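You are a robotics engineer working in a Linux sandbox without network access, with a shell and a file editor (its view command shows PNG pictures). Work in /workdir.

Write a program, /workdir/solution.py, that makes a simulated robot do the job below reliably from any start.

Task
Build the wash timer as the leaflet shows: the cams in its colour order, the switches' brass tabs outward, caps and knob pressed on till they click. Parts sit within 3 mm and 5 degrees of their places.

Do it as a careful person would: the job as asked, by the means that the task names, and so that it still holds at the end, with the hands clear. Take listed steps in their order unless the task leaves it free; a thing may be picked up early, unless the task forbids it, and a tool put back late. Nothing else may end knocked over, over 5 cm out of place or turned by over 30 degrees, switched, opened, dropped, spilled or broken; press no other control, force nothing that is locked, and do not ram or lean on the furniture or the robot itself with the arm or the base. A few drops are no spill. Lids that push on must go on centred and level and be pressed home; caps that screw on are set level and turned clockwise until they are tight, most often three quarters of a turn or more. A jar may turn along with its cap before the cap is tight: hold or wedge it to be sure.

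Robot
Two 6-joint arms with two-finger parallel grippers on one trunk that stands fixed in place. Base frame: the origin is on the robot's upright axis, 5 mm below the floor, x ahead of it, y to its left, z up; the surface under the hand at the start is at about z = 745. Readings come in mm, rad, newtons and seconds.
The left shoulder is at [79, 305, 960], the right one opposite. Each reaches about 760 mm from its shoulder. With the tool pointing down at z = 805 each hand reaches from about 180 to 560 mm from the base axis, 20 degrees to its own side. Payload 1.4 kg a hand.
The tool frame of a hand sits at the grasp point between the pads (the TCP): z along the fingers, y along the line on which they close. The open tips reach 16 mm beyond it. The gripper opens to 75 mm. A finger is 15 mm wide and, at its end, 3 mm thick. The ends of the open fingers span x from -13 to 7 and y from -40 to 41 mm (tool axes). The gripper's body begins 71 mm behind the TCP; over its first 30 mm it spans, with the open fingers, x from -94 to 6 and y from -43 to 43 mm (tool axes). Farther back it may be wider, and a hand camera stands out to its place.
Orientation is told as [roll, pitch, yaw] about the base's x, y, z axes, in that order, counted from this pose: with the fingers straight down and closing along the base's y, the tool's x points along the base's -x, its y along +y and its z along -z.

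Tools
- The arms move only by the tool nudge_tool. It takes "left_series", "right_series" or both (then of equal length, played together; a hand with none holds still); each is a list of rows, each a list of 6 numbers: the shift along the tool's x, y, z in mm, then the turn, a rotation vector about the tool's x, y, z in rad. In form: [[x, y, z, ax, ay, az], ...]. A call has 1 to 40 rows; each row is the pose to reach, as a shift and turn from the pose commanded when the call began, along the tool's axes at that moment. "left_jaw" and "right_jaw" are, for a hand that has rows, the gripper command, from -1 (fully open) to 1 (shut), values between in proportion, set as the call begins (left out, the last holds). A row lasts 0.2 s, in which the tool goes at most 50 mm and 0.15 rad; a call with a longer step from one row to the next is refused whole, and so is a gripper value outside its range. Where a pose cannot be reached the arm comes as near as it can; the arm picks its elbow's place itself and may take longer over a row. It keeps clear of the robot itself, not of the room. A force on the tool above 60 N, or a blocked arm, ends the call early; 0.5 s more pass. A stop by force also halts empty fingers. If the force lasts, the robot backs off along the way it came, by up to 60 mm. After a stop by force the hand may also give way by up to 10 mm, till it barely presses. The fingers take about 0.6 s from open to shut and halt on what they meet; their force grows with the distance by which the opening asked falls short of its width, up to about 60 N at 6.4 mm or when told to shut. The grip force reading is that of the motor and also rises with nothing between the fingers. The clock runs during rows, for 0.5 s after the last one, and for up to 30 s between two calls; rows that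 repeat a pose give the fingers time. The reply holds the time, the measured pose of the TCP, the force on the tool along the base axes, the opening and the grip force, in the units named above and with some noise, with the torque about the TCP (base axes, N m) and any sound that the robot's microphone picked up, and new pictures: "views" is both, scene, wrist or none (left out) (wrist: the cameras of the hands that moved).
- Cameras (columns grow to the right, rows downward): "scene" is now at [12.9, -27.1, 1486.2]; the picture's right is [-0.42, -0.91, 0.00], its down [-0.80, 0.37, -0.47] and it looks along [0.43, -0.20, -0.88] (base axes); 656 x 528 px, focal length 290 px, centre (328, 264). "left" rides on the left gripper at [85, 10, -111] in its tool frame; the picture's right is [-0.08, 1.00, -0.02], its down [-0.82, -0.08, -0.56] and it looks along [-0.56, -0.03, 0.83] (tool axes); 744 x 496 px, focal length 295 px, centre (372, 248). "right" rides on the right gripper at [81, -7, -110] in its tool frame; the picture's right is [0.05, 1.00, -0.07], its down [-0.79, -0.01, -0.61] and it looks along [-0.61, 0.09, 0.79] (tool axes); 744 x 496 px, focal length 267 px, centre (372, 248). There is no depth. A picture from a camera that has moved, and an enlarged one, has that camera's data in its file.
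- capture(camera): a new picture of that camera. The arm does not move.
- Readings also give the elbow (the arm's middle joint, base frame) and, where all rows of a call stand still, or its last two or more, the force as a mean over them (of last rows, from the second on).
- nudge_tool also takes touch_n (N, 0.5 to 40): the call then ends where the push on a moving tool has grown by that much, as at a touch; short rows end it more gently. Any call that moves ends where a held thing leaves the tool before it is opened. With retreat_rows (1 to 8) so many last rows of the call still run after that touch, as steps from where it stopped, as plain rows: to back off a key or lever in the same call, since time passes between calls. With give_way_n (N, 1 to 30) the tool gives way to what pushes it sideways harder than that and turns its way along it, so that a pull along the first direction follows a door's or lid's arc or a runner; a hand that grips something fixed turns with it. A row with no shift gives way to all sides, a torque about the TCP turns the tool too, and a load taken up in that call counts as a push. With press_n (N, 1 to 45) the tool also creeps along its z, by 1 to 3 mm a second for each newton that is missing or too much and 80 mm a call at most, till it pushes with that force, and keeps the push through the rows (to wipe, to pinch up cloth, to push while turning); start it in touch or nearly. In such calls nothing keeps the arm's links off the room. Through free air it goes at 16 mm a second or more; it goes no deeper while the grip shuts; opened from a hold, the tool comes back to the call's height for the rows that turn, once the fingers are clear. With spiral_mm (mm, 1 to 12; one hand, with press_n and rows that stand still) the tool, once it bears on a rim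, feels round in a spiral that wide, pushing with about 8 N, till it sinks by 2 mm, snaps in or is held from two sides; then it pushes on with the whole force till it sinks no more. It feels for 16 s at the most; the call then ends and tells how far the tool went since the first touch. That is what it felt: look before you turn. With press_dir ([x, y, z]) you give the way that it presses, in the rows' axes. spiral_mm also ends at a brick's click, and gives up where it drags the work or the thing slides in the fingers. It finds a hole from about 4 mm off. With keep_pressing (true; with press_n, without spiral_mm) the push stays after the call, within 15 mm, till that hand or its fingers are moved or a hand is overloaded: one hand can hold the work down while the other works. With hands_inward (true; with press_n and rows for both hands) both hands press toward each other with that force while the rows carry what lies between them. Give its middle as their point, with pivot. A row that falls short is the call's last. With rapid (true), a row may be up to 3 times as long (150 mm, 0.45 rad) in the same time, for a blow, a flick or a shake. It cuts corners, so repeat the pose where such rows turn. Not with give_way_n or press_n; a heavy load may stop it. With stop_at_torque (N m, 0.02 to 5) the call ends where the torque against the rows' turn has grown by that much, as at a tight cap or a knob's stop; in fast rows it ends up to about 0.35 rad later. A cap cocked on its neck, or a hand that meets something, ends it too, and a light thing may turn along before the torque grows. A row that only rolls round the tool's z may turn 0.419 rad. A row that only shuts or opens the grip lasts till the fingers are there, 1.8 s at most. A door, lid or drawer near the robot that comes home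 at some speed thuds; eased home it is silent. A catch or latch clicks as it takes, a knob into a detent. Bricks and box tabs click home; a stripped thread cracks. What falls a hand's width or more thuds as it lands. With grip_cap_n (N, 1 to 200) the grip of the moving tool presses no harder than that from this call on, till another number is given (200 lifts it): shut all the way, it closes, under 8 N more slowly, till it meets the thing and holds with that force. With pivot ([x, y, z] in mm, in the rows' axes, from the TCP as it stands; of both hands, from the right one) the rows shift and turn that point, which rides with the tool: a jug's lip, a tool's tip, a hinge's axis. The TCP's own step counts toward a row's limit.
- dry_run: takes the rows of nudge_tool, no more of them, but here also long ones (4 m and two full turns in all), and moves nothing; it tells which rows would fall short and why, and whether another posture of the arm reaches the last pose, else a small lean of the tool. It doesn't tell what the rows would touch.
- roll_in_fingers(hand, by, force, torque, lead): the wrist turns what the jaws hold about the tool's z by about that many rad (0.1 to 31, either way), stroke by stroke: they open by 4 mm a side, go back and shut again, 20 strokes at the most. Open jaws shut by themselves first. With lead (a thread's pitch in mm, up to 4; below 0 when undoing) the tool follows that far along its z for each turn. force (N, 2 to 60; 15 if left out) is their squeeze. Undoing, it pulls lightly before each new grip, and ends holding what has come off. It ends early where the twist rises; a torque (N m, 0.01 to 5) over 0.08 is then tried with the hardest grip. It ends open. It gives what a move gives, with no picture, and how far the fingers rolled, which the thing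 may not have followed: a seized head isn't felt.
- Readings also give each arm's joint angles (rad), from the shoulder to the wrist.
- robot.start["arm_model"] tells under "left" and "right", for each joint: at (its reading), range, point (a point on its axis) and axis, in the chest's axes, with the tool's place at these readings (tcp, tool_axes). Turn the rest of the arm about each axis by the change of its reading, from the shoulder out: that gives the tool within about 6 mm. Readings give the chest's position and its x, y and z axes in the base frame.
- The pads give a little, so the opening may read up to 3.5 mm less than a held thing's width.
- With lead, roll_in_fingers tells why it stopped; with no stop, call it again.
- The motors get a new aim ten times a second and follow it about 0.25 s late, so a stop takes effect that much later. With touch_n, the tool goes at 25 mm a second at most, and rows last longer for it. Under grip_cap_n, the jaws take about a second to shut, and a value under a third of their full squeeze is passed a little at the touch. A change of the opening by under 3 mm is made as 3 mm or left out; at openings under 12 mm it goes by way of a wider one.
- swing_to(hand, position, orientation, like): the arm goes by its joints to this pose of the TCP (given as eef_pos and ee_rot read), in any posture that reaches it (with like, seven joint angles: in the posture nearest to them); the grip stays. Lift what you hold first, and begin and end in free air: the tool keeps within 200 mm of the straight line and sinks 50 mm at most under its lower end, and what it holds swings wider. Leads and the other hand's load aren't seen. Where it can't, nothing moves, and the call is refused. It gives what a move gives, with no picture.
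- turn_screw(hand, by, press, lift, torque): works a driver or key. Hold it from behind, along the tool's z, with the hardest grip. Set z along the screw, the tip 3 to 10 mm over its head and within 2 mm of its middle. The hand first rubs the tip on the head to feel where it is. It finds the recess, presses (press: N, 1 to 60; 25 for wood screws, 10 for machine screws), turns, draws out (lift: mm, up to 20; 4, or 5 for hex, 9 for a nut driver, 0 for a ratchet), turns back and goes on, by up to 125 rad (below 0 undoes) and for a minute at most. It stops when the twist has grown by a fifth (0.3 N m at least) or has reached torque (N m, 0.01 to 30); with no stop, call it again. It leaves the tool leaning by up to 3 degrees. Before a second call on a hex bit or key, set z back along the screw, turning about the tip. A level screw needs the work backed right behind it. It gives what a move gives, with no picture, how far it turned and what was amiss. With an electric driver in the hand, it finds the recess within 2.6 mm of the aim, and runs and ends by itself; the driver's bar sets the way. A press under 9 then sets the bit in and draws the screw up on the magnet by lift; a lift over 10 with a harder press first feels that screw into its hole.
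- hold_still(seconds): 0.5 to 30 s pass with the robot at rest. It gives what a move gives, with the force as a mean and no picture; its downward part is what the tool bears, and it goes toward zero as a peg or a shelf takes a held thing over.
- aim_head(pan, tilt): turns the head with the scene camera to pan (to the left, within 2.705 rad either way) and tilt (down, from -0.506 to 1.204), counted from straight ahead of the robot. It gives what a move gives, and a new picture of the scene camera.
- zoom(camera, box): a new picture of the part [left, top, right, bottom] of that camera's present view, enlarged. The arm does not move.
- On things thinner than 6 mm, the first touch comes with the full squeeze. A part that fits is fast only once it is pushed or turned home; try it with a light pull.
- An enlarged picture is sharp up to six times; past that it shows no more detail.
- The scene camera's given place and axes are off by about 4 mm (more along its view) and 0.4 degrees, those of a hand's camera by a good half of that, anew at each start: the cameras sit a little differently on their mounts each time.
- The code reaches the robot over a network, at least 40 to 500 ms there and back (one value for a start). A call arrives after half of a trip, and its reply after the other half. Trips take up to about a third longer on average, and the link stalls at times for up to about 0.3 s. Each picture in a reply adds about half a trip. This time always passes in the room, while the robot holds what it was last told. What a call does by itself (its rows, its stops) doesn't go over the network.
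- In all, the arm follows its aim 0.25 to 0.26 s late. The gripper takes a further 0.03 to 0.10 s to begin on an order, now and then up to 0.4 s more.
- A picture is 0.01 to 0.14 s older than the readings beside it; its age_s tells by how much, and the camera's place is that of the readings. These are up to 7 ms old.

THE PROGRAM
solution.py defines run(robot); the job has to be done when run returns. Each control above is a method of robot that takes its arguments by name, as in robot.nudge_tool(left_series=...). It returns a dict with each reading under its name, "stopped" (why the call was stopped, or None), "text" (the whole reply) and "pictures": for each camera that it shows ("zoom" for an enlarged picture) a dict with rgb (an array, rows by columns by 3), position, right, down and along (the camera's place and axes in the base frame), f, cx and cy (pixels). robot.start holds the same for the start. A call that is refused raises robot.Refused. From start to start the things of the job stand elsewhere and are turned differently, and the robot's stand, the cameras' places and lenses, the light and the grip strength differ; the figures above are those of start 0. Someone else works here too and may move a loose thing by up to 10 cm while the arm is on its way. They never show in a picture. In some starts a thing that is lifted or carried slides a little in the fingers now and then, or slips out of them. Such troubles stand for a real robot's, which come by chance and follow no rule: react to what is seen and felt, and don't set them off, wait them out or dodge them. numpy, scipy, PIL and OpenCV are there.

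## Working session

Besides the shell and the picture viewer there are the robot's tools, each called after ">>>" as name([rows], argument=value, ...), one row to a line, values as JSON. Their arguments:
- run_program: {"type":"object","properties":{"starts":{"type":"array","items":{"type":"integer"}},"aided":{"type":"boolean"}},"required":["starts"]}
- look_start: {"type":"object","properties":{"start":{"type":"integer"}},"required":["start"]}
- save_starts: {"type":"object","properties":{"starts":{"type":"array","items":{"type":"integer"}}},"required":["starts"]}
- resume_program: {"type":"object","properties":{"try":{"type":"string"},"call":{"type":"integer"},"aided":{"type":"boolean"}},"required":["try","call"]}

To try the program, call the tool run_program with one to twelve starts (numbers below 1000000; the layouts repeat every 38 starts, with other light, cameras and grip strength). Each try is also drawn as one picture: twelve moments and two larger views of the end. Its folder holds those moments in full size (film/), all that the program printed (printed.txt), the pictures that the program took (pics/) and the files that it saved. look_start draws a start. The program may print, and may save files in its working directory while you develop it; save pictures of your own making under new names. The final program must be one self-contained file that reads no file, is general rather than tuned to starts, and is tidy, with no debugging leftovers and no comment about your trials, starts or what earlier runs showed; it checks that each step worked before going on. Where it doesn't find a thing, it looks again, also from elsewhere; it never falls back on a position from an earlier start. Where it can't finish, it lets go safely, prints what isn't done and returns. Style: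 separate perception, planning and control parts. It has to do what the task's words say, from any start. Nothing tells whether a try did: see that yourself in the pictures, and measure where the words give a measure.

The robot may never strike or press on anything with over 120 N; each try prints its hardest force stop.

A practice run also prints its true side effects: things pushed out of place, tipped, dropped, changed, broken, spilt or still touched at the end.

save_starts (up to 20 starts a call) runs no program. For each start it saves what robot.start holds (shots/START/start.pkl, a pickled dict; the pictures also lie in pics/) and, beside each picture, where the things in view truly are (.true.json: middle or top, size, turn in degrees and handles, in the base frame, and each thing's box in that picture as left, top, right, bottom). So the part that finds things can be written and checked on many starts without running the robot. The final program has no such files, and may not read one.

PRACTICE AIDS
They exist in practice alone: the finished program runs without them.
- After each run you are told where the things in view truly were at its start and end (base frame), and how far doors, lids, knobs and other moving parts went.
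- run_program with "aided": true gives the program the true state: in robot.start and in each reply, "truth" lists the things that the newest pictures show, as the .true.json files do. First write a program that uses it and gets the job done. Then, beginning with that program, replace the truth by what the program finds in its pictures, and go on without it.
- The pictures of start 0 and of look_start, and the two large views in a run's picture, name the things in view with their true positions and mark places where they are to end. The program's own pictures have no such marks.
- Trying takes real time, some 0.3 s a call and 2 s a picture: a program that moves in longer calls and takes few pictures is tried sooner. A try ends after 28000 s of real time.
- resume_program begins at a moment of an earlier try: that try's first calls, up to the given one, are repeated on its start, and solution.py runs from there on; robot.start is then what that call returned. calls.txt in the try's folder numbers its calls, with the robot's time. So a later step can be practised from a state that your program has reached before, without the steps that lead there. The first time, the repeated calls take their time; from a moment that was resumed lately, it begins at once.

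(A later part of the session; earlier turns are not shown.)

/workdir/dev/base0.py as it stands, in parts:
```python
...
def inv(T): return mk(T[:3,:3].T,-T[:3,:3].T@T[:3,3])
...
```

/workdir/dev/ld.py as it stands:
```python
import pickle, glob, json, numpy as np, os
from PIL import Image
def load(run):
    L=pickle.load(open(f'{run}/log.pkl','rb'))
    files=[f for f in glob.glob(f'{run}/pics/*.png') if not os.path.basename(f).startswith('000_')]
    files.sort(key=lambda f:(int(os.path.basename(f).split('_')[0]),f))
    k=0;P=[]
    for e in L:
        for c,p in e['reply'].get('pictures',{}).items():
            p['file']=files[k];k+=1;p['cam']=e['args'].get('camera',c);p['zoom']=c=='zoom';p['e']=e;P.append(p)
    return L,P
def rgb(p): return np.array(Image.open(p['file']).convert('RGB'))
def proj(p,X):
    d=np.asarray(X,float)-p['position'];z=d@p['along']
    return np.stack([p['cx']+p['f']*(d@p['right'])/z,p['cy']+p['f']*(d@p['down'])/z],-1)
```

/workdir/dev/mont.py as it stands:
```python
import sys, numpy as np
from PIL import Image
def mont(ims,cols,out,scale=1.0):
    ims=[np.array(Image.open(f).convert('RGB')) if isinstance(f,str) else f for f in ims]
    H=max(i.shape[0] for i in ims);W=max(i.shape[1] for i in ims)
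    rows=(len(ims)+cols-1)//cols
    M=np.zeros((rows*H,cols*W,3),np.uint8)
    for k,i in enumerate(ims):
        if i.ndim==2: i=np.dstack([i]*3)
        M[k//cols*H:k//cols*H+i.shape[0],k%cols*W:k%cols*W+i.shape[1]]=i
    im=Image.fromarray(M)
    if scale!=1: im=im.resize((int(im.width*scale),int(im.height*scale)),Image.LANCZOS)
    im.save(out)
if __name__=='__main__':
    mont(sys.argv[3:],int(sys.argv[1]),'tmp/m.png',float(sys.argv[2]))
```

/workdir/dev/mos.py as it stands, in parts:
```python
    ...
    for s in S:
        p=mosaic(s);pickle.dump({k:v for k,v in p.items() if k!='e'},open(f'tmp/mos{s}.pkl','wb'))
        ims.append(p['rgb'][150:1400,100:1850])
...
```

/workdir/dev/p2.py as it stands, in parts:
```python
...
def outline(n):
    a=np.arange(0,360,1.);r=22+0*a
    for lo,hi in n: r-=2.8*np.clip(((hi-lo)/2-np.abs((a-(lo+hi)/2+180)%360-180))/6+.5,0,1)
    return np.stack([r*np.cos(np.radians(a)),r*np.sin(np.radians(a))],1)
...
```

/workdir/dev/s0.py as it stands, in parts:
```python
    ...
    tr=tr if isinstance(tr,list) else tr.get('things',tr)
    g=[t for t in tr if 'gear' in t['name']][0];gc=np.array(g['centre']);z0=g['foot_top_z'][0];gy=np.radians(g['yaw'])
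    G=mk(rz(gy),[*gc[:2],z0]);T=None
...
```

View /workdir/tmp/m.png

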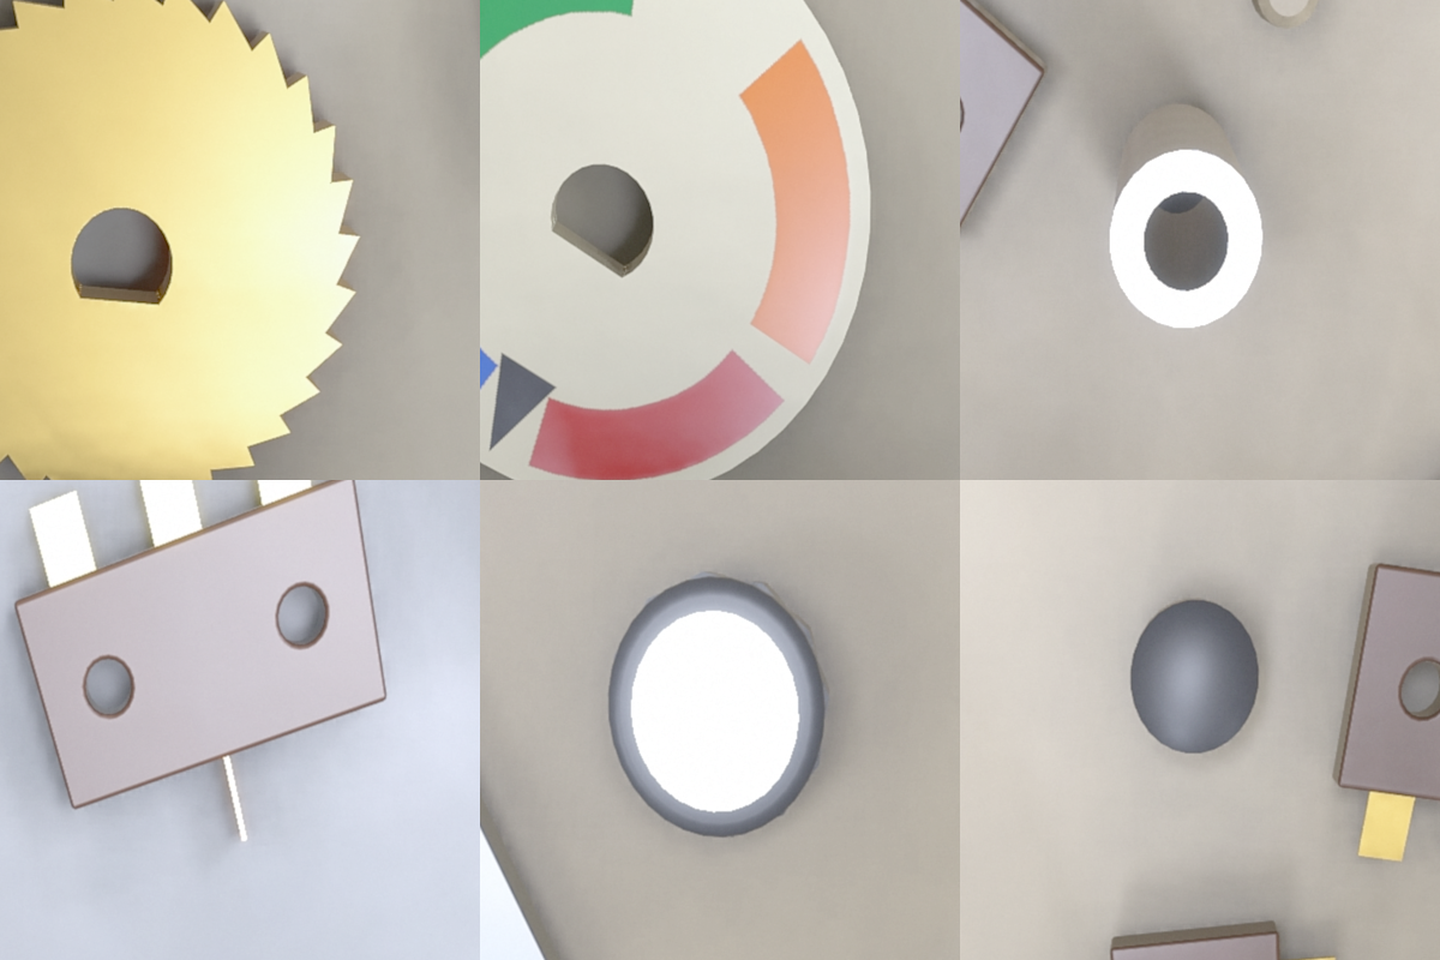

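```bash
cd /workdir && cat > src/10_geometry.py <<'EOF'
"""Builds the wash timer with two soft arms, a head camera and two hand cameras.

Lengths are in mm, angles in rad, forces in N. A pose is a 4 x 4 matrix in the base frame.
The file has five parts: geometry, perception, planning, control and the job itself.
"""
from dataclasses import dataclass, field

import cv2
import numpy as np
from scipy import fft
from scipy.optimize import least_squares, linear_sum_assignment
from scipy.spatial import ConvexHull
from scipy.spatial.transform import Rotation

# ==================================================================================================
# GEOMETRY
# ==================================================================================================

DEG = np.pi / 180
UP = np.array([0.0, 0.0, 1.0])


class Trouble(Exception):
    """A step did not work out."""


def rot_x(angle):
    c, s = np.cos(angle), np.sin(angle)
    return np.array([[1, 0, 0], [0, c, -s], [0, s, c]])


def rot_y(angle):
    c, s = np.cos(angle), np.sin(angle)
    return np.array([[c, 0, s], [0, 1, 0], [-s, 0, c]])


def rot_z(angle):
    c, s = np.cos(angle), np.sin(angle)
    return np.array([[c, -s, 0], [s, c, 0], [0, 0, 1]])


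def to_rotvec(rotation):
    return Rotation.from_matrix(rotation).as_rotvec()


def from_rotvec(vector):
    return cv2.Rodrigues(np.array(vector, float))[0]


def make_pose(rotation, position=(0, 0, 0)):
    pose = np.eye(4)
    pose[:3, :3], pose[:3, 3] = rotation, position
    return pose


def level_pose(x, y, z, yaw=0.0):
    return make_pose(rot_z(yaw), (x, y, z))


def shifted(pose, shift):
    return make_pose(pose[:3, :3], pose[:3, 3] + shift)


def raised(pose, height):
    return shifted(pose, UP * height)


def turned(pose, rotvec, pivot):
    rotation = from_rotvec(rotvec)
    return make_pose(rotation, pivot - rotation @ pivot) @ pose


def invert(pose):
    return make_pose(pose[:3, :3].T, -pose[:3, :3].T @ pose[:3, 3])


def apply(pose, points):
    return np.asarray(points, float) @ pose[:3, :3].T + pose[:3, 3]


def difference(pose, other):
    """Shift and turn that lead from other to pose, in base axes."""
    return np.r_[pose[:3, 3] - other[:3, 3], to_rotvec(pose[:3, :3] @ other[:3, :3].T)]


def yaw_of(pose):
    return np.arctan2(pose[1, 0], pose[0, 0])


def lean_of(pose):
    return np.arccos(np.clip(pose[2, 2], -1, 1))


def levelled(pose):
    return level_pose(*pose[:3, 3], yaw_of(pose))


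def wrap(angle, period=2 * np.pi):
    return (angle + period / 2) % period - period / 2


def length(vectors):
    return np.linalg.norm(vectors, axis=-1)


def unit(vectors):
    return vectors / np.maximum(length(vectors), 1e-12)[..., None]


def polar(radius, angle):
    return np.stack([radius * np.cos(angle), radius * np.sin(angle)], -1)


def at_height(points, z):
    points = np.asarray(points, float)
    return np.concatenate([points, np.full((*points.shape[:-1], 1), float(z))], -1)


def hull_planes(points):
    """A convex solid as rows (normal, offset): inside is where normal . p <= offset."""
    equations = np.unique(ConvexHull(points).equations.round(5), axis=0)
    return equations * [1, 1, 1, -1]


def moved_planes(pose, planes):
    normals = planes[:, :3] @ pose[:3, :3].T
    return np.c_[normals, planes[:, 3] + normals @ pose[:3, 3]]


def hidden_by(planes, points, eye):
    """Which points cannot be seen from the eye because the convex solid is in the way."""
    room = planes[:, 3] - points @ planes[:, :3].T
    slope = (eye - points) @ planes[:, :3].T
    cut = room / np.where(np.abs(slope) < 1e-9, 1e-9, slope)
    return np.where(slope < 0, cut, 0).max(1).clip(0) < np.where(slope >= 0, cut, 1).min(1)


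class Kinematics:
    """The six joints of one arm."""

    LOW = np.array([-2.583, -1.536, 0.035, -1.536, 0.035, -2.059])
    HIGH = np.array([3.019, 2.059, 3.054, 1.536, 3.107, 2.059])
    UPPER_ARM, WRIST, SHOULDER_OFFSET = 264.0, 74.0, 20.0
    FOREARM = np.array([-60.0, 0.0, 245.0])
    TOOL = np.array([44.0, 0.0, 166.3])

    def __init__(self, side):
        self.sign = 1 if side == "right" else -1
        self.shoulder = np.array([60.0, -300.0 * self.sign, 960.0])

    def chain(self, joints):
        """A point on each joint's axis, the axes, and the pose of the tool."""
        rotation = rot_z(self.sign * joints[0])
        point = self.shoulder + rotation[:, 0] * self.SHOULDER_OFFSET
        points, axes = [self.shoulder], [UP * self.sign]
        for angle, link in zip(joints[1:4], (UP * self.UPPER_ARM, self.FOREARM, UP * self.WRIST)):
            points.append(point)
            axes.append(rotation[:, 1])
            rotation = rotation @ rot_y(angle)
            point = point + rotation @ link
        rotation = rotation @ rot_x(self.sign * (joints[4] - np.pi / 2))
        points += [point, point]
        axes += [self.sign * rotation[:, 0], self.sign * rotation[:, 2]]
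        rotation = rotation @ rot_z(self.sign * joints[5])
        return np.array(points), np.array(axes), make_pose(rotation, point + rotation @ self.TOOL)

    def forward(self, joints):
        return self.chain(joints)[2]

    def jacobian(self, joints, point):
        """Shift of a point (given in the tool frame) and turn of the tool, per joint angle."""
        points, axes, tool = self.chain(joints)
        return np.c_[np.cross(axes, apply(tool, point) - points), axes].T

    def weight_torques(self, joints):
        """Roughly what the arm's own weight puts on each joint, in N m."""
        points, axes, tool = self.chain(joints)
        centres = np.vstack([(points[1:5] + points[2:6]) / 2, points[5] + 75 * tool[:3, 2]])
        weights = np.array([14.4, 9.6, 4.6, 3.9, 6.9]) * np.triu(np.ones((6, 5)), -1)
        levers = (weights @ centres - weights.sum(1)[:, None] * points) / 1000
        return levers[:, 0] * axes[:, 1] - levers[:, 1] * axes[:, 0]

    def inverse(self, pose):
        """Joint angles for a pose of the tool; the arm is stretched where that is too far off."""
        wrist = pose[:3, 3] - pose[:3, :3] @ self.TOOL - self.shoulder
        swing = np.arctan2(wrist[1], wrist[0])
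        rest = rot_z(-swing) @ pose[:3, :3]
        pitch = np.arctan2(rest[0, 2], rest[2, 2]) % (2 * np.pi)
        rest = rot_y(-pitch) @ rest
        side = np.arctan2(-rest[1, 2], rest[2, 2])
        rest = rot_x(-side) @ rest
        out = np.hypot(*wrist[:2]) - self.SHOULDER_OFFSET - self.WRIST * np.sin(pitch)
        up = wrist[2] - self.WRIST * np.cos(pitch)
        upper, fore = self.UPPER_ARM, length(self.FOREARM)
        bend = np.arccos(np.clip((out**2 + up**2 - upper**2 - fore**2) / (2 * upper * fore), -1, 1))
        lift = np.arctan2(out, up) - np.arctan2(fore * np.sin(bend), upper + fore * np.cos(bend))
        elbow = bend + np.arctan2(-self.FOREARM[0], self.FOREARM[2])
        return np.array([self.sign * swing, lift, elbow, pitch - lift - elbow,
                         self.sign * side + np.pi / 2, self.sign * yaw_of(rest)])

    def margin(self, joints):
        """How far the joints are from their stops and the elbow from being stretched."""
        stretch = joints[2] - np.arctan2(-self.FOREARM[0], self.FOREARM[2]) - 8 * DEG
        return min((joints - self.LOW).min(), (self.HIGH - joints).min(), stretch)
EOF
cat > src/20_shapes.py <<'EOF'


# ==================================================================================================
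# PERCEPTION: the shapes of things
# ==================================================================================================

def circle(radius, x=0.0, y=0.0):
    return polar(radius, np.arange(48) * np.pi / 24) + [x, y]


def rectangle(x0, y0, x1, y1):
    return np.array([[x0, y0], [x1, y0], [x1, y1], [x0, y1]], float)


def flatted(radius, flat):
    """A circle with a flat on its -y side."""
    return np.maximum(circle(radius), [-radius, -flat])


def along_outline(outline, spacing):
    """Evenly spaced points on a closed outline, and its direction at them."""
    sides = np.roll(outline, -1, 0) - outline
    marks = np.r_[0, np.cumsum(length(sides))]
    count = max(8, round(marks[-1] / spacing))
    way = (np.arange(count) + 0.5) * marks[-1] / count
    index = np.searchsorted(marks, way) - 1
    directions = unit(sides)[index]
    return outline[index] + directions * (way - marks[index])[:, None], directions


class Prism:
    """An upright piece with a counter-clockwise outline; without height, a mark or a hole's rim.

    top, bottom and side tell how much the edges there count in a fit.
    """

    def __init__(self, outline, z0, z1=None, spacing=2.0, top=1.0, bottom=0.0, side=0.0):
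        self.outline, self.z0, self.z1 = outline, z0, z0 if z1 is None else z1
        self.top, self.bottom, self.side, self.spacing = top, bottom, side, spacing
        self.points, self.directions = along_outline(outline, spacing)
        self.planes = None
        if z1 is not None:
            normals = polar(1, np.arange(16) * np.pi / 8)
            walls = np.c_[at_height(normals, 0), (outline @ normals.T).max(0) + 0.7]
            self.planes = np.vstack([walls, [0, 0, 1, z1 - 0.2], [0, 0, -1, -z0 - 0.2]])

    def edges(self, eye):
        """Points, directions and weight of each edge that faces the eye."""
        if self.top:
            yield at_height(self.points, self.z1), at_height(self.directions, 0), self.top
        grazing = 0.15 * abs(eye[2] - self.z0)
        if self.bottom:
            sight = eye[:2] - self.points
            near = sight[:, 0] * self.directions[:, 1] - sight[:, 1] * self.directions[:, 0]
            near = near > grazing
            yield (at_height(self.points[near], self.z0), at_height(self.directions[near], 0),
                   self.bottom)
        rays = self.outline - eye[:2]
        middle = rays.mean(0)
        if self.side and length(middle) > grazing + length(rays - middle).max():
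            bearing = np.arctan2(rays @ [-middle[1], middle[0]], rays @ middle)
            heights = np.arange(self.z0 + self.spacing / 2, self.z1, self.spacing)
            for corner in self.outline[[bearing.argmin(), bearing.argmax()]]:
                points = np.c_[np.tile(corner, (len(heights), 1)), heights]
                yield points, np.tile(UP, (len(heights), 1)), self.side


def visible_edges(shape, eye):
    """Points, directions and weights of the edges of a list of prisms that the eye can see."""
    edges = [(*edge, index) for index, prism in enumerate(shape) for edge in prism.edges(eye)]
    points, directions = (np.vstack([edge[k] for edge in edges]) for k in (0, 1))
    weights, owners = (np.concatenate([[edge[k]] * len(edge[0]) for edge in edges]) for k in (2, 3))
    seen = np.ones(len(points), bool)
    for index, prism in enumerate(shape):
        if prism.planes is not None:
            seen &= (owners == index) | ~hidden_by(prism.planes, points, eye)
    return points[seen], directions[seen], weights[seen]


def face_edges(shape, z):
    """Points and directions of the level edges at about one height."""
    prisms = [prism for prism in shape
              if prism.top and abs(prism.z1 - z) < 2.1 or prism.bottom and abs(prism.z0 - z) < 1]
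    return (np.vstack([prism.points for prism in prisms]),
            np.vstack([prism.directions for prism in prisms]))


def solids_of(shape, pose):
    return [moved_planes(pose, prism.planes) for prism in shape if prism.planes is not None]


PLATE = 8.0                                       # thickness of all flat parts
DECK, PLINTH = 38.0, 46.0                         # heights on the gearbox
SHAFT_TOP, POST_TOP, PIN_TOP = 124.0, 115.5, 96.5
POST_X, PIN_X, PIN_Y = 88.0, 46.0, 13.0
PILLAR = 58.0
LABEL_FIELDS = [(-39.05 + 17.28 * k, -38.0) for k in range(6)]
NOTCHES = {                                       # from and to, in degrees round each cam
    "red": [(23.5, 67.5), (203.5, 247.5)],
    "orange": [(63.5, 117.5), (193.5, 212.5), (313.5, 347.5)],
    "yellow": [(133.5, 257.5)],
    "green": [(33.5, 57.5), (163.5, 227.5)],
    "blue": [(3.5, 37.5), (113.5, 147.5), (303.5, 337.5)],
    "white": [(83.5, 187.5)],
}


def gearbox_shape():
    shape = [
        Prism(rectangle(-103.8, -49, 103.8, 49), 0, DECK - 0.6, 3.8, 0.3, 0.1),
        Prism(flatted(4.92, 2.97), DECK, SHAFT_TOP - 1, 3.2, 0.3, 0.2, 1),
        Prism(rectangle(34.2, -21.7, 57.7, 21.7), DECK, PLINTH - 0.5, 2.3, 1, 0.5),
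        Prism(circle(17, -51.6, 25.9), DECK, 49, 2.2, 0.5, 0.5),
        Prism(rectangle(-75.2, -45.8, 75.2, -30.2), DECK, spacing=3),
    ]
    for sign in (-1, 1):
        shape += [Prism(circle(3.92, sign * POST_X), DECK, POST_TOP - 1, 3.2, 0.3, 0.2, 1),
                  Prism(circle(2.4, PIN_X, sign * PIN_Y), PLINTH, PIN_TOP - 1, 3.2, 0.3, 0, 1),
                  Prism(circle(2.6, sign * 95.7, 39.9), DECK, spacing=1.4),
                  Prism(circle(2.6, sign * 95.7, -39.9), DECK, spacing=1.4)]
    return shape + [Prism(rectangle(x - 7.33, y - 6, x + 7.33, y + 6), DECK, spacing=3.3, top=0.5)
                    for x, y in LABEL_FIELDS]


def keyed_hole():
    return Prism(flatted(5.4, 3.4), PLATE, spacing=0.9)


def cam_shape(notches):
    angles = np.arange(0.5, 360, 2)
    radius = np.full(len(angles), 23.0)
    for start, end in notches:
        inside = (end - start) / 2 - np.abs(wrap(angles - (start + end) / 2, 360))
        radius -= 3 * np.clip(inside / 6 + 0.5, 0, 1)
    return [Prism(polar(radius, angles * DEG), 0, PLATE, 1.5, 1, 0.3), keyed_hole(),
            Prism(rectangle(-0.8, -18, 0.8, -6), PLATE, spacing=1.2)]


def ratchet_shape():
    angles = (np.arange(30)[:, None] * 12 + [0, 0.6]).ravel() * DEG
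    return [Prism(polar(np.tile([22.6, 25.0], 30), angles), 0, PLATE, 1.3), keyed_hole()]


def dial_shape():
    shape = [Prism(circle(28), 0, PLATE, 2, 1, 0.3), keyed_hole(),
             Prism(np.array([[0, -26.0], [3.5, -17], [-3.5, -17]]), PLATE)]
    for start in (5, 95, 185, 275):
        arc = np.linspace(start, start + 75, 16) * DEG
        shape.append(Prism(np.vstack([polar(25.4, arc), polar(18, arc[::-1])]), PLATE, spacing=3))
    return shape


def switch_shape():
    return ([Prism(rectangle(-11.9, -21.9, 11.9, 21.9), 0, PLATE - 0.2, 1.5, 1, 0.3)]
            + [Prism(circle(3.1, 0, y), PLATE, spacing=1) for y in (-PIN_Y, PIN_Y)]
            + [Prism(rectangle(11, y - 3, 20, y + 3), 4.5, spacing=1.5, top=0.3)
               for y in (-14, 0, 14)])


def bridge_shape():
    return [Prism(rectangle(-102, -17, 102, 17), 0, PLATE, 3, 1, 0.3)] + [
        Prism(circle(radius, x), PLATE, spacing=1)
        for radius, x in ((5.1, -POST_X), (6.2, 0), (5.1, POST_X))]


@dataclass(eq=False)
class Kind:
    """A sort of part. Its frame lies in its underside and is turned as the gearbox once fitted."""

    name: str
    shape: list
    height: float
    period: float                                 # turn after which it is the same; 0 if round
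    count: int = 1


GEARBOX = Kind("gearbox", gearbox_shape(), DECK, 2 * np.pi)
CAMS = {colour: Kind(f"{colour} cam", cam_shape(notches), PLATE, 2 * np.pi)
        for colour, notches in NOTCHES.items()}
RATCHET = Kind("ratchet wheel", ratchet_shape(), PLATE, 2 * np.pi)
DIAL = Kind("dial", dial_shape(), PLATE, 2 * np.pi)
SWITCH = Kind("switch", switch_shape(), PLATE, 2 * np.pi, 6)
BRIDGE = Kind("bridge", bridge_shape(), PLATE, np.pi)
SPACER = Kind("pillar", [Prism(circle(8), 0, PILLAR, 1.5, 1, 0.5, 0.5),
                         Prism(circle(4.45), PILLAR, spacing=1)], PILLAR, 0, 2)
CAP = Kind("cap", [Prism(circle(8), 0, 12, 1, 1, 1, 1)], 14, 0, 2)
KNOB = Kind("knob", [Prism(circle(14), 0, 16.5, 1.5, 1, 0.3, 0.3),
                     Prism(circle(10.8), 18, spacing=1.2)], 18, 0)
EOF
cat > src/30_vision.py <<'EOF'


# ==================================================================================================
# PERCEPTION: fitting shapes to the edges in a picture
# ==================================================================================================

def camera_pose(picture):
    left, _, right = np.linalg.svd(np.stack([picture[k] for k in ("right", "down", "along")], 1))
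    return make_pose(left @ right, picture["position"])


def edge_field(image):
    """Per pixel the doubled direction of the gradient, of length 1 at a clear edge."""
    gx, gy = cv2.Sobel(image, -1, 1, 0, scale=1 / 8), cv2.Sobel(image, -1, 0, 1, scale=1 / 8)
    xx, yy, xy = (cv2.transform(a * b, np.ones((1, 3))) for a, b in ((gx, gx), (gy, gy), (gx, gy)))
    grain = 12 + 4 * min(float(np.median((xx + yy)[::5, ::5])), 15)
    return np.dstack([xx - yy, 2 * xy]) / (xx + yy + grain)[..., None]


def doubled(directions):
    """What edge_field holds on edges that run in these directions."""
    x, y = directions[..., 0], directions[..., 1]
    return np.stack([y * y - x * x, -2 * x * y], -1)


class Camera:
    def __init__(self, pose, focal, centre, size):
        self.pose, self.focal = pose, float(focal)
        self.centre, self.size = np.asarray(centre, float), np.asarray(size)

    @property
    def eye(self):
        return self.pose[:3, 3]

    def depth(self, points):
        return (points - self.eye) @ self.pose[:3, 2]

    def project(self, points):
        local = (np.asarray(points, float) - self.eye) @ self.pose[:3, :3]
        return self.centre - 0.5 + self.focal * local[..., :2] / np.maximum(local[..., 2:], 1)

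    def inside(self, pixels, border=3):
        return ((pixels >= border) & (pixels <= self.size - 1 - border)).all(-1)

    def box_round(self, points, most=6.0):
        """The part of the picture to enlarge so that it shows these points."""
        pixels = np.clip(self.project(points), 0, self.size)
        low, high = pixels.min(0), pixels.max(0)
        half = self.size / 2 * np.clip(((high - low) / self.size).max(), 1 / most, 1)
        middle = np.clip((low + high) / 2, half, self.size - half)
        return np.r_[middle - half, middle + half]


class View(Camera):
    """A picture with its camera, and the convex solids that hide things in it."""

    def __init__(self, picture, pose=None, blockers=()):
        rgb = np.asarray(picture["rgb"])
        super().__init__(camera_pose(picture) if pose is None else pose, picture["f"],
                         (picture["cx"], picture["cy"]), rgb.shape[1::-1])
        self.image = cv2.GaussianBlur(rgb.astype(np.float32), (0, 0), 0.7)
        self.blockers = list(blockers)
        self._fields = {}

    def field(self, blur):
        if blur not in self._fields:
            self._fields[blur] = (cv2.GaussianBlur(self.field(0), (0, 0), blur) if blur
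                                  else edge_field(self.image))
        return self._fields[blur]

    def sample(self, pixels, image=None):
        grid = pixels.reshape(-1, pixels.shape[-2], 2).astype(np.float32)
        values = cv2.remap(self.image if image is None else image, grid, None, cv2.INTER_LINEAR,
                           borderMode=cv2.BORDER_REPLICATE)
        return values.reshape(*pixels.shape[:-1], -1)

    def sees(self, points):
        seen = self.inside(self.project(points))
        for planes in self.blockers:
            seen &= ~hidden_by(planes, points, self.eye)
        return seen

    def colour(self, points):
        return np.median(self.sample(self.project(points)), 0)

    def edges(self, shape, pose):
        """The edges of a shape that show in this view, in the shape's own frame."""
        points, directions, weights = visible_edges(shape, apply(invert(pose), self.eye))
        seen = self.sees(apply(pose, points))
        return points[seen], directions[seen], weights[seen]

    def trace(self, pose, points, directions):
        """Where edges lie in the picture and which way they run there."""
        pixels = self.project(apply(pose, points))
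        return pixels, unit(self.project(apply(pose, points + 0.1 * directions)) - pixels)

    def support(self, pixels, tangents, blur=1.0):
        """How well the picture agrees with edges at these pixels, from -1 to 1."""
        return (self.sample(pixels, self.field(blur)) * doubled(tangents)).sum(-1)

    def edges_near(self, pixels, tangents, normals, reach):
        """Offset and quality of the three best edges within reach of each pixel."""
        step, gap = (0.5, 2) if reach < 8 else (1.0, 1)
        offsets = np.arange(-reach - 1, reach + 1.01, step)
        across = pixels[:, None] + normals[:, None] * offsets[:, None]
        profile = sum(self.sample(across + tangents[:, None] * k) for k in (-1, 0, 1)) / 3
        slope = length(profile[:, gap:] - profile[:, :-gap])
        offsets = ((offsets[gap:] + offsets[:-gap]) / 2)[1:-1]
        before, here, after = slope[:, :-2], slope[:, 1:-1], slope[:, 2:]
        peaks = np.where((here >= before) & (here > after), here, 0)
        offsets = offsets + step / 2 * (before - after) / np.minimum(before - 2 * here + after, -1e-6)
        best = np.argsort(-peaks, axis=1)[:, :3]
        offsets, peaks = (np.take_along_axis(values, best, 1) for values in (offsets, peaks))
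        offsets = offsets.clip(-reach - 1, reach + 1)
        agreement = self.support(pixels[:, None] + normals[:, None] * offsets[..., None],
                                 tangents[:, None])
        quality = peaks / (peaks + 10) * np.sqrt(peaks / (peaks[:, :1] + 1e-6))
        return offsets, quality * np.clip(agreement * 4 - 0.3, 0, 1)


@dataclass
class Match:
    """A pose that was fitted, and the share of the shape's edges that were found there."""

    pose: np.ndarray
    score: float
    spread: np.ndarray = None                     # covariance of the shift and turn


def fit(view, shape, guess, freedom, reaches=(8, 5, 3, 2, 2), axes=np.eye(3)):
    """Draws a shape onto the edges near it.

    freedom tells how far it may be expected to shift along and turn about the given axes.
    """
    frame = np.kron(np.eye(2), axes)
    prior = frame @ np.diag(1 / np.square(freedom)) @ frame.T
    pose = guess
    for reach in reaches:
        points, directions, weights = view.edges(shape, pose)
        if len(points) < 10:
            return Match(guess, 0.0, np.linalg.inv(prior))
        pixels, tangents = view.trace(pose, points, directions)
        normals = tangents[:, ::-1] * [1, -1]
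        offsets, quality = view.edges_near(pixels, tangents, normals, reach)
        for scale in reach / np.array([2, 3, 4]):
            placed = apply(pose, points)
            misses = offsets - ((view.project(placed) - pixels) * normals).sum(1)[:, None]
            trust = quality / (1 + (misses / scale) ** 2) ** 2
            best = np.arange(len(points)), trust.argmax(1)
            misses, trust = misses[best], trust[best] * weights / (2 * scale) ** 2
            local = (placed - view.eye) @ view.pose[:3, :3]
            pull = np.c_[normals, -(normals * local[:, :2]).sum(1) / local[:, 2]]
            pull = pull * view.focal / local[:, 2:] @ view.pose[:3, :3].T
            jacobian = np.c_[pull, np.cross(placed - pose[:3, 3], pull)]
            stiffness = jacobian.T @ (jacobian * trust[:, None]) + prior
            step = np.linalg.solve(
                stiffness, jacobian.T @ (trust * misses) - prior @ difference(pose, guess))
            pose = make_pose(from_rotvec(step[3:]) @ pose[:3, :3], pose[:3, 3] + step[:3])
    tolerance = max(1.0, 0.3 * view.focal / view.depth(pose[:3, 3]))
    found = (np.abs(misses) < tolerance) & (trust > 0)
    return Match(pose, found @ weights / weights.sum(), np.linalg.inv(stiffness))


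def slide(view, shape, guess, reach, turns=(0.0,), keep=1, blur=2.0):
    """The likeliest poses of a shape within reach (mm) of a guess, across the line of sight."""
    scale = view.depth(guess[:3, 3]) / view.focal
    count = min(int(reach / scale / blur), 40)
    steps = np.arange(-count, count + 1) * blur
    shifts = np.stack(np.meshgrid(steps, steps), -1).reshape(-1, 2)
    results = []
    for turn in turns:
        pose = guess @ level_pose(0, 0, 0, turn)
        points, directions, _ = view.edges(shape, pose)
        if len(points) >= 10:
            every = 1 + len(points) // 300
            pixels, tangents = view.trace(pose, points[::every], directions[::every])
            scores = view.support(pixels + shifts[:, None], tangents, blur).mean(1)
            shift = view.pose[:3, :2] @ shifts[scores.argmax()] * scale
            results.append(Match(shifted(pose, shift), scores.max()))
    return [match.pose for match in ranked(results)[:keep]] or [guess]


def ranked(matches):
    return sorted(matches, key=lambda match: -match.score)


class Plan:
    """A view redrawn as if seen squarely onto a plane, to search it for flat outlines."""

    def __init__(self, view, plane, size, step, blur=1.0):
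        """The plane is a pose: the plan runs from its origin along its x and y."""
        self.plane, self.step = plane, step
        grid = np.stack(np.meshgrid(*(np.arange(0, extent, step) for extent in size)), -1)
        pixels = view.project(apply(plane, at_height(grid, 0)))
        self.image = view.sample(pixels)
        self.shown = view.inside(pixels)
        edges = cv2.GaussianBlur(edge_field(self.image) * self.shown[..., None], (0, 0), blur)
        self.padded = [fft.next_fast_len(extent + int(30 / step)) for extent in self.shown.shape]
        self.spectrum = fft.fft2(edges[..., 0] + 1j * edges[..., 1], self.padded)

    def scores(self, points, directions, yaw):
        """How well an outline, turned by yaw, agrees with the plan at each place."""
        rotation = rot_z(yaw)[:2, :2]
        columns, rows = np.rint(points @ rotation.T / self.step).astype(int).T
        stencil = np.zeros(self.padded, np.complex64)
        np.add.at(stencil, (rows % self.padded[0], columns % self.padded[1]),
                  doubled(directions @ rotation.T) @ [1, 1j] / len(points))
        scores = fft.ifft2(self.spectrum * np.conj(fft.fft2(stencil))).real
        return scores[:self.shown.shape[0], :self.shown.shape[1]]

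    def search(self, points, directions, yaws, count, apart):
        """The best few places of an outline, at least apart (mm) from each other."""
        best, best_yaw = np.full(self.shown.shape, -1.0), np.zeros(self.shown.shape)
        for yaw in yaws:
            scores = self.scores(points, directions, yaw)
            best_yaw[scores > best] = yaw
            best = np.maximum(best, scores)
        matches = []
        for _ in range(count):
            _, score, _, (column, row) = cv2.minMaxLoc(best)
            spot = level_pose(column * self.step, row * self.step, 0, best_yaw[row, column])
            matches.append(Match(self.plane @ spot, score))
            cv2.circle(best, (column, row), int(apart / self.step), -1, -1)
        return matches
EOF
cat > dev/dv.py <<'EOF'
# offline helpers: exec(open('dev/dv.py').read())
import sys,glob,pickle,time; sys.path.insert(0,'dev')
for _f in sorted(glob.glob('src/*.py')): exec(compile(open(_f).read(),_f,'exec'))
from ld import load,rgb
from mont import mont
np.set_printoptions(precision=2,suppress=True,linewidth=170)
SS=[0,6,7,11,12,13,14,15,16,17,18,19]
def mos(s): return pickle.load(open(f'tmp/mos{s}.pkl','rb'))
def draw(I,v,shape,T,scale=1,col=None,r=14):
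    P,D,W=v.edges(shape,T)
    if not len(P): return I
    u,t=v.trace(T,P,D);s=v.support(u,t)
    for a,b in zip(u,s): cv2.circle(I,tuple(int(round(c)) for c in ((a+.5)*scale-.5)*16),r,col or ((0,255,0) if b>.3 else (255,0,0)),-1,cv2.LINE_AA,4)
    return I
def rectify(v,T,z,half,step):
    g=np.arange(-half,half,step)+step/2;x,y=np.meshgrid(g,-g)
    return np.clip(v.sample(v.project(apply(T,np.stack([x,y,0*x+z],-1)))),0,255).astype(np.uint8)
EOF
cat > dev/t1.py <<'EOF'
exec(open('dev/dv.py').read())
L,P=load('runs/005_start2');ims=[]
for n,K in (('064',RATCHET),('083',DIAL)):
    p=[p for p in P if p['file'][-12:-9]==n][0];p['rgb']=rgb(p);v=View(p)
    c=p['e']['at'];pl=Plan(v,level_pose(c[0]-60,c[1]-60,749),(120,120),.5,2)
    m=pl.search(*face_edges([keyed_hole()],8),np.arange(72)*5*DEG,1,10)[0];T=raised(m.pose,-8)
    T=fit(v,[keyed_hole()],T,[5,5,20,.05,.05,.2],(12,8,5,3,2)).pose
    if K is DIAL: T=fit(v,K.shape[:2],T,[5,5,20,.05,.05,.2],(20,12,8,5,3,2)).pose
    I=rectify(v,T,8,30,.08)
    for pr in K.shape:
        cv2.polylines(I,[np.rint((pr.outline*[1,-1]+30)/.08*16-8).astype(np.int32)],True,(255,0,255),1,cv2.LINE_AA,4)
    ims.append(I)
mont(ims,2,'tmp/m.png')
EOF
python3 dev/t1.py
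```

```text
(no output)
```

View /workdir/tmp/m.png

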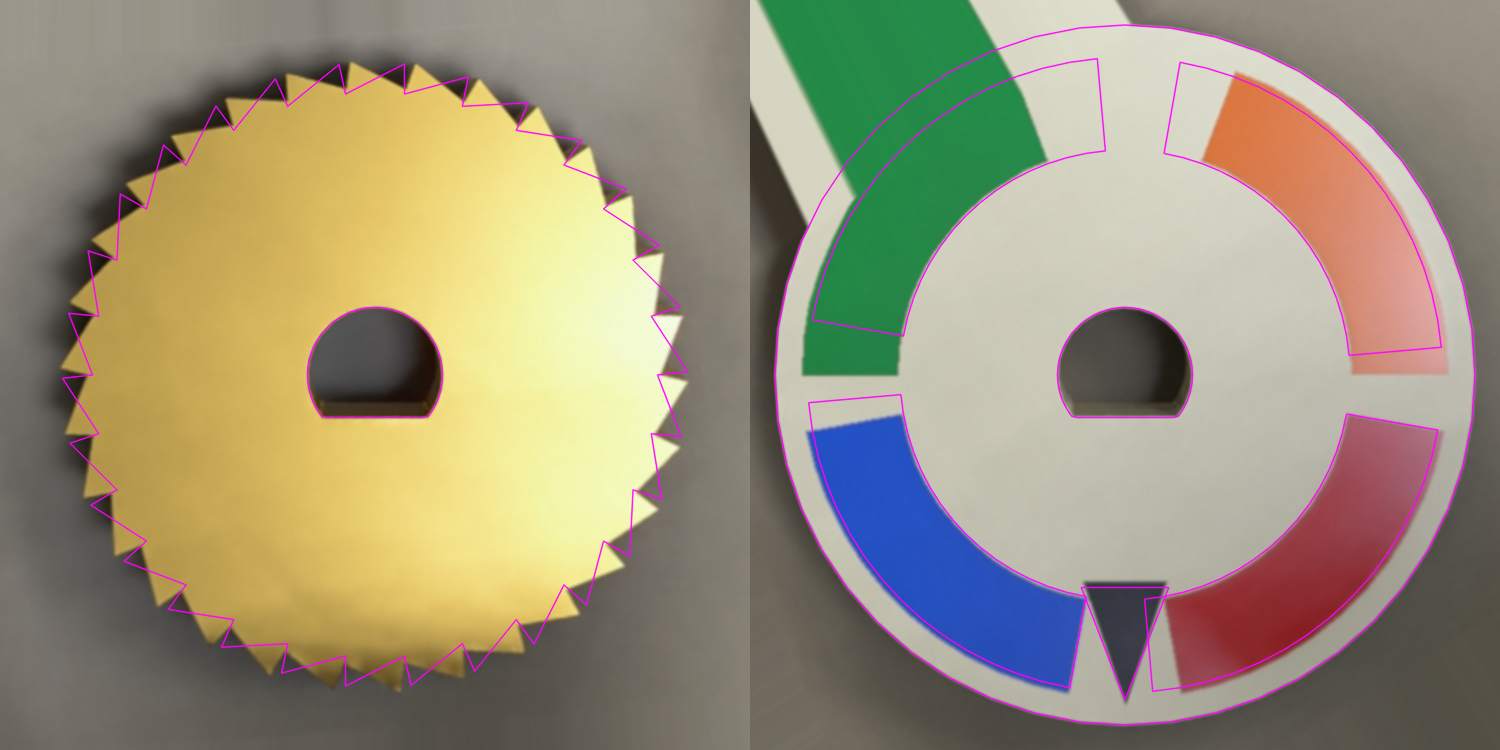

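```bash
cd /workdir && python3 - <<'EOF'
s=open('src/20_shapes.py').read()
s=s.replace("[0, 0.6]).ravel()","[0, 10.8]).ravel()").replace("[[0, -26.0], [3.5, -17], [-3.5, -17]]","[[0, -26.5], [3.3, -16.6], [-3.3, -16.6]]")
s=s.replace("(5, 95, 185, 275)","(0, 110, 190, 280)").replace("start + 75","start + 70").replace("polar(25.4, arc), polar(18, arc","polar(25.8, arc), polar(18.2, arc")
open('src/20_shapes.py','w').write(s)
EOF
cat > src/40_finding.py <<'EOF'


# ==================================================================================================
# PERCEPTION: finding the things on the table
# ==================================================================================================

TABLE_GUESS = 742.0
WORK_AREA = np.array([[110.0, -820.0], [830.0, 820.0]])
HUES = {"red": 2, "orange": 26, "yellow": 52, "green": 140, "blue": 222}
LYING = np.array([4, 4, 2, 0.01, 0.01, 0.1])      # freedom of a thing that lies on the table


@dataclass(eq=False)
class Part:
    kind: Kind
    pose: np.ndarray
    score: float = 0.0

    @property
    def place(self):
        return self.pose[:3, 3]


def plan_of(view, area, z, step, blur=1.0):
    return Plan(view, level_pose(*area[0], z), area[1] - area[0], step, blur)


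def turns_of(period, step):
    return np.arange(0, period - step / 2, step) if period else [0.0]


def find_gearbox(view, table):
    plan = plan_of(view, WORK_AREA, table + DECK, 2.0)
    spots = plan.search(*face_edges(GEARBOX.shape, DECK), turns_of(np.pi * 2, 4 * DEG), 4, 60)
    matches = [fit(view, GEARBOX.shape, spot.pose @ level_pose(0, 0, -DECK, turn),
                   [15, 15, 15, 0.005, 0.005, 0.1], (8, 6, 4, 3, 2, 2))
               for spot in spots for turn in (0, np.pi)]
    return ranked(matches)[0]


def colour_mismatch(rgb, colour):
    """From 0 to 1: how unlike a white-balanced sample is to a named colour."""
    hue, saturation, _ = cv2.cvtColor(np.float32([[rgb]]), cv2.COLOR_RGB2HSV)[0, 0]
    vivid = np.clip((saturation - 0.12) / 0.15, 0, 1)
    if colour not in HUES:
        return vivid
    return min(1, abs(wrap(hue - HUES[colour], 360)) / 60 + (1 - vivid) / 2)


def ring(pose, radius, z):
    return apply(pose, at_height(circle(radius), z))


def best_turns(view, kind, pose, keep=2):
    """The turns about its middle at which a disc agrees best with the view."""
    points, directions = (at_height(values, z) for values, z in
                          zip(face_edges(kind.shape, kind.height), (kind.height, 0)))
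    weights = np.where(length(points[:, :2]) < 19, 3.0, 1.0)
    blur = max(1.0, round(0.25 * view.focal / view.depth(pose[:3, 3])))
    poses = [pose @ level_pose(0, 0, 0, turn) for turn in turns_of(kind.period, 2 * DEG)]
    pixels, tangents = np.stack([view.trace(each, points, directions) for each in poses], 1)
    scores = view.support(pixels, tangents, blur) @ weights
    scores[(scores < np.roll(scores, 1)) | (scores < np.roll(scores, -1))] = -np.inf
    return [poses[index] for index in np.argsort(-scores)[:keep]]


def search_pattern(kind):
    """The outline by which a kind is searched, and the turns in which it is tried."""
    if kind is SWITCH:
        return *face_edges(kind.shape, PLATE), turns_of(np.pi, 6 * DEG)
    if kind is BRIDGE:
        return *face_edges(kind.shape, PLATE), turns_of(np.pi, 2 * DEG)
    radii = {RATCHET: (23.8, 5.4), DIAL: (28, 25.8, 18.2, 5.4), SPACER: (8, 4.45), CAP: (8,),
             KNOB: (14, 10.8)}.get(kind, (23, 5.4))
    shape = [Prism(circle(radius), 0, spacing=radius / 8) for radius in radii]
    return *face_edges(shape, 0), [0.0]


def settle(view, kind, pose, freedom):
    """Fits a part whose middle is known to a millimetre or two."""
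    scale = max(1.0, view.focal / view.depth(pose[:3, 3]) / 2)
    reaches = (4 * scale, 3 * scale, 2 * scale, 2)
    if kind is SWITCH:
        guesses = [pose, pose @ level_pose(0, 0, 0, np.pi)]
    elif kind.period > np.pi:
        guesses = best_turns(view, kind, pose)
        pose = fit(view, kind.shape, guesses[0], freedom, reaches).pose
        guesses = best_turns(view, kind, pose, 3 if kind is RATCHET else 1)
    else:
        guesses = [pose]
    return ranked(fit(view, kind.shape, guess, freedom, reaches) for guess in guesses)[0]


def colour_penalty(view, part, white):
    """What to take off a match's score because its colour is wrong."""
    kind = part.kind
    if kind in (CAP, KNOB):
        radius = kind.shape[0].outline.max()
        body, ground = (view.colour(ring(part.pose, r, kind.height - 4)) / white
                        for r in (radius - 1.5, radius + 6))
        return 0.3 * colour_mismatch(body + 0.2, "white") + 0.3 * (body.sum() > 0.9 * ground.sum())
    face = view.colour(ring(part.pose, 12 if kind is not SWITCH else 7, PLATE)) / white
    for colour, cam in CAMS.items():
        if kind is cam:
            return 0.4 * colour_mismatch(face, colour)
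    if kind is RATCHET:
        return 0.3 * max(0, colour_mismatch(face, "yellow") - 0.3)
    return 0.0


def footprint(kind, pose):
    """The convex outline of a thing as seen from above."""
    corners = np.vstack([at_height(prism.outline, z) for prism in kind.shape
                         for z in (prism.z0, prism.z1)])
    return cv2.convexHull(np.float32(apply(pose, corners)[:, :2]))[:, 0].astype(float)


def distance_to(outline, points):
    """Distance of points from a convex outline, below zero inside; a little short at corners."""
    sides = unit(np.roll(outline, -1, 0) - outline)
    normals = sides[:, ::-1] * [1, -1]
    normals *= np.sign(((outline - outline.mean(0)) * normals).sum(1))[:, None]
    return (np.asarray(points)[..., :2] @ normals.T - (outline * normals).sum(1)).max(-1)


def find_parts(view, wanted, area, table, white, taken, step=1.0, least=0.55):
    """Loose parts in an area. wanted gives the number of each kind; taken, outlines to pass over."""
    plans, spots, found = {}, {}, []
    for kind, count in wanted.items():
        if kind.height not in plans:
            plans[kind.height] = plan_of(view, area, table + 2 + kind.height, step, 1 / step)
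        family = "cams" if kind in CAMS.values() else kind
        if family not in spots:
            tries = 12 if family in ("cams", RATCHET) else 40 if kind is CAP else 2 * count + 6
            spots[family] = plans[kind.height].search(*search_pattern(kind), tries, 12)
        for spot in spots[family]:
            if all(distance_to(outline, spot.pose[:3, 3]) > 0 for outline in taken):
                match = settle(view, kind, raised(spot.pose, -kind.height), LYING)
                part = Part(kind, match.pose)
                part.score = match.score - colour_penalty(view, part, white)
                found.append(part)
    parts = []
    for part in ranked(found):
        room = sum(other.kind is part.kind for other in parts) < wanted[part.kind]
        if part.score > least and room and all(
                distance_to(footprint(other.kind, other.pose), part.place) > 3 for other in parts):
            parts.append(part)
    return parts
EOF
cat > dev/t2.py <<'EOF'
exec(open('dev/dv.py').read())
ALL=[*CAMS.values(),RATCHET,DIAL,SWITCH,BRIDGE,SPACER,CAP,KNOB];ims=[];R={}
for s in (map(int,sys.argv[1:]) if sys.argv[1:] else SS):
    p=mos(s);t=time.time();v=View(p);g=find_gearbox(v,TABLE_GUESS);t1=time.time()-t;tr=p['truth'];z=g.pose[2,3]
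    white=v.colour(ring(g.pose,125,0))
    parts=find_parts(v,{k:k.count for k in ALL},WORK_AREA,z,white,[footprint(GEARBOX,g.pose)],least=0)
    print(s,'gear %.2f'%g.score,g.pose[:3,3]-[*tr[0]['centre'][:2],tr[0]['foot_top_z'][0]],'t %.1f %.1f'%(t1,time.time()-t));out=[]
    for q in sorted(parts,key=lambda q:ALL.index(q.kind)):
        c=apply(q.pose,[4*(q.kind is SWITCH),0,0]);T=[t for t in tr if q.kind.name in t['name']];o=f'{q.kind.name[:3]} {q.score:.2f}'
        if T:
            t=min(T,key=lambda t:length(c[:2]-t['centre'][:2]));d=length(c[:2]-t['centre'][:2]);a=wrap(yaw_of(q.pose)/DEG-t['yaw'],360) if q.kind.period else 0
            if d>22 or abs(a)>4: o+=f' !{d:.0f},{a:.0f}'
        else: o+=' r%.0f'%min(length(c[:2]-[60,300]),length(c[:2]-[60,-300]))
        out.append(o)
    print('  ',', '.join(out));R[s]=(g.pose,[(q.kind.name,q.pose) for q in parts])
    I=np.clip(plan_of(v,WORK_AREA,z+10,1).image,0,255).astype(np.uint8)
    for q in parts: cv2.polylines(I,[np.int32(footprint(q.kind,q.pose)-WORK_AREA[0])],True,(255,0,255),1)
    ims.append(I)
mont(ims[:4],2,'tmp/m.png',.6);pickle.dump(R,open('tmp/found.pkl','wb'))
EOF
python3 dev/t2.py
```

```text
0 gear 0.93 [ 0.47 -2.72 -2.27] t 0.9 8.3
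   red 0.97, ora 0.99, yel 0.97, gre 0.88, blu 0.89, whi 0.97, rat 0.64 !4,-25, dia 0.95 r546, swi 0.98, swi 0.96, swi 0.94, swi 0.94, swi 0.92, swi 0.92, bri 0.99 r551, pil 0.96, pil 0.96, cap 0.96 r268, cap 0.89 r325, kno 0.96 r522
6 gear 0.90 [-2.39 -0.53 -4.45] t 0.7 8.3
   red 0.96, ora 0.96, yel 0.97, gre 0.94, blu 0.98, whi 0.98, rat 0.66, dia 0.98 r539, swi 0.96, swi 0.93, swi 0.92, swi 0.91, swi 0.91, swi 0.89, bri 1.00 r596, pil 0.97, pil 0.97, cap 0.97 r548, cap 0.97 r312, kno 0.97 r583
7 gear 0.95 [ 0.62 -7.56  3.83] t 0.8 8.3
   red 0.92, ora 0.95, yel 0.94, gre 0.99, blu 0.99, whi 0.94, rat 0.65 !8,11, dia 0.97 r506, swi 0.95, swi 0.94, swi 0.93, swi 0.92, swi 0.91, swi 0.91, bri 0.99 r584, pil 1.00, pil 0.96, cap 0.97 r503, cap 0.96 r530, kno 0.97 r587
11 gear 0.93 [-2.17  3.96  2.44] t 0.8 8.1
   red 0.99, ora 0.97, yel 0.97, gre 0.94, blu 0.95, whi 0.98, rat 0.67 !6,-13, dia 0.96 r451, swi 0.98, swi 0.96, swi 0.95, swi 0.94, swi 0.94, swi 0.93, bri 0.98 r613, pil 1.00, pil 0.90, cap 0.98 r569, cap 0.97 r416, kno 0.77 r326
12 gear 0.92 [ 1.04 -6.45  2.31] t 0.7 8.4
   red 0.94, ora 0.95, yel 0.93, gre 0.87, blu 0.92, whi 0.98, rat 0.63 !7,11, dia 0.96 r673, swi 0.98, swi 0.97, swi 0.95, swi 0.95, swi 0.93, swi 0.90, bri 0.98 r509, pil 0.98, pil 0.96, cap 0.94 r243, cap 0.90 r335, kno 0.69 r437
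13 gear 0.91 [-1.51 -2.58 10.39] t 0.9 8.6
   red 0.94, ora 0.98, yel 0.99, gre 0.97, blu 0.96, whi 0.96, rat 0.72, dia 0.98 r326, swi 0.95, swi 0.95, swi 0.95, swi 0.95, swi 0.94, swi 0.91, bri 0.96 r534, pil 1.00, pil 0.99, cap 0.97 r481, cap 0.96 r231, kno 0.91 r435
14 gear 0.94 [0.34 0.55 5.25] t 0.8 8.3
   red 0.99, ora 0.91, yel 0.98, gre 0.95, blu 0.95, whi 0.98, rat 0.65, dia 0.96 r348, swi 0.97, swi 0.93, swi 0.92, swi 0.92, swi 0.92, swi 0.91, bri 0.98 r673, pil 0.99, pil 0.99, cap 0.96 r419, cap 0.95 r610, kno 0.97 r594
15 gear 0.94 [-2.98  6.4   3.61] t 0.8 8.4
   red 0.95, ora 0.97, yel 0.95, gre 0.93, blu 0.99, whi 0.99, rat 0.63, dia 0.97 r335, swi 0.96, swi 0.94, swi 0.94, swi 0.94, swi 0.93, swi 0.92, bri 1.00 r572, pil 0.98, pil 0.96, cap 0.97 r397, cap 0.97 r366, kno 0.93 r490
16 gear 0.94 [-1.85  3.13  2.1 ] t 0.8 8.4
   red 0.95, ora 0.98, yel 0.98, gre 0.97, blu 0.96, whi 0.98, rat 0.69, dia 0.98 r509, swi 0.97, swi 0.97, swi 0.95, swi 0.95, swi 0.93, swi 0.90, bri 1.00 r599, pil 1.00, pil 0.99, cap 0.98 r395, cap 0.96 r524, kno 0.89 r566
17 gear 0.92 [-3.8   2.11  0.24] t 0.8 8.2
   red 0.95, ora 0.97, yel 0.98, gre 0.93, blu 0.95, whi 0.98, rat 0.67, dia 0.96 r571, swi 0.97, swi 0.96, swi 0.93, swi 0.93, swi 0.93, swi 0.92, bri 0.97 r550, pil 0.98, pil 0.96, cap 0.97 r280, cap 0.96 r483, kno 0.90 r284
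18 gear 0.96 [-5.04 -4.03  0.46] t 0.8 8.5
   red 0.98, ora 0.92, yel 0.96, gre 0.94, blu 0.99, whi 0.99, rat 0.67 !7,-13, dia 0.97 r386, swi 0.98, swi 0.96, swi 0.96, swi 0.94, swi 0.94, swi 0.93, bri 0.99 r598, pil 1.00, pil 0.97, cap 0.97 r373, cap 0.96 r527, kno 0.95 r411
19 gear 0.94 [-3.88  2.48  4.58] t 0.8 8.3
   red 0.94, ora 0.97, yel 0.98, gre 0.98, blu 0.96, whi 0.98, rat 0.67 !3,-13, dia 0.96 r485, swi 0.97, swi 0.96, swi 0.94, swi 0.94, swi 0.93, swi 0.90, bri 1.00 r523, pil 1.00, pil 1.00, cap 0.98 r412, cap 0.96 r452, kno 0.99 r499
```

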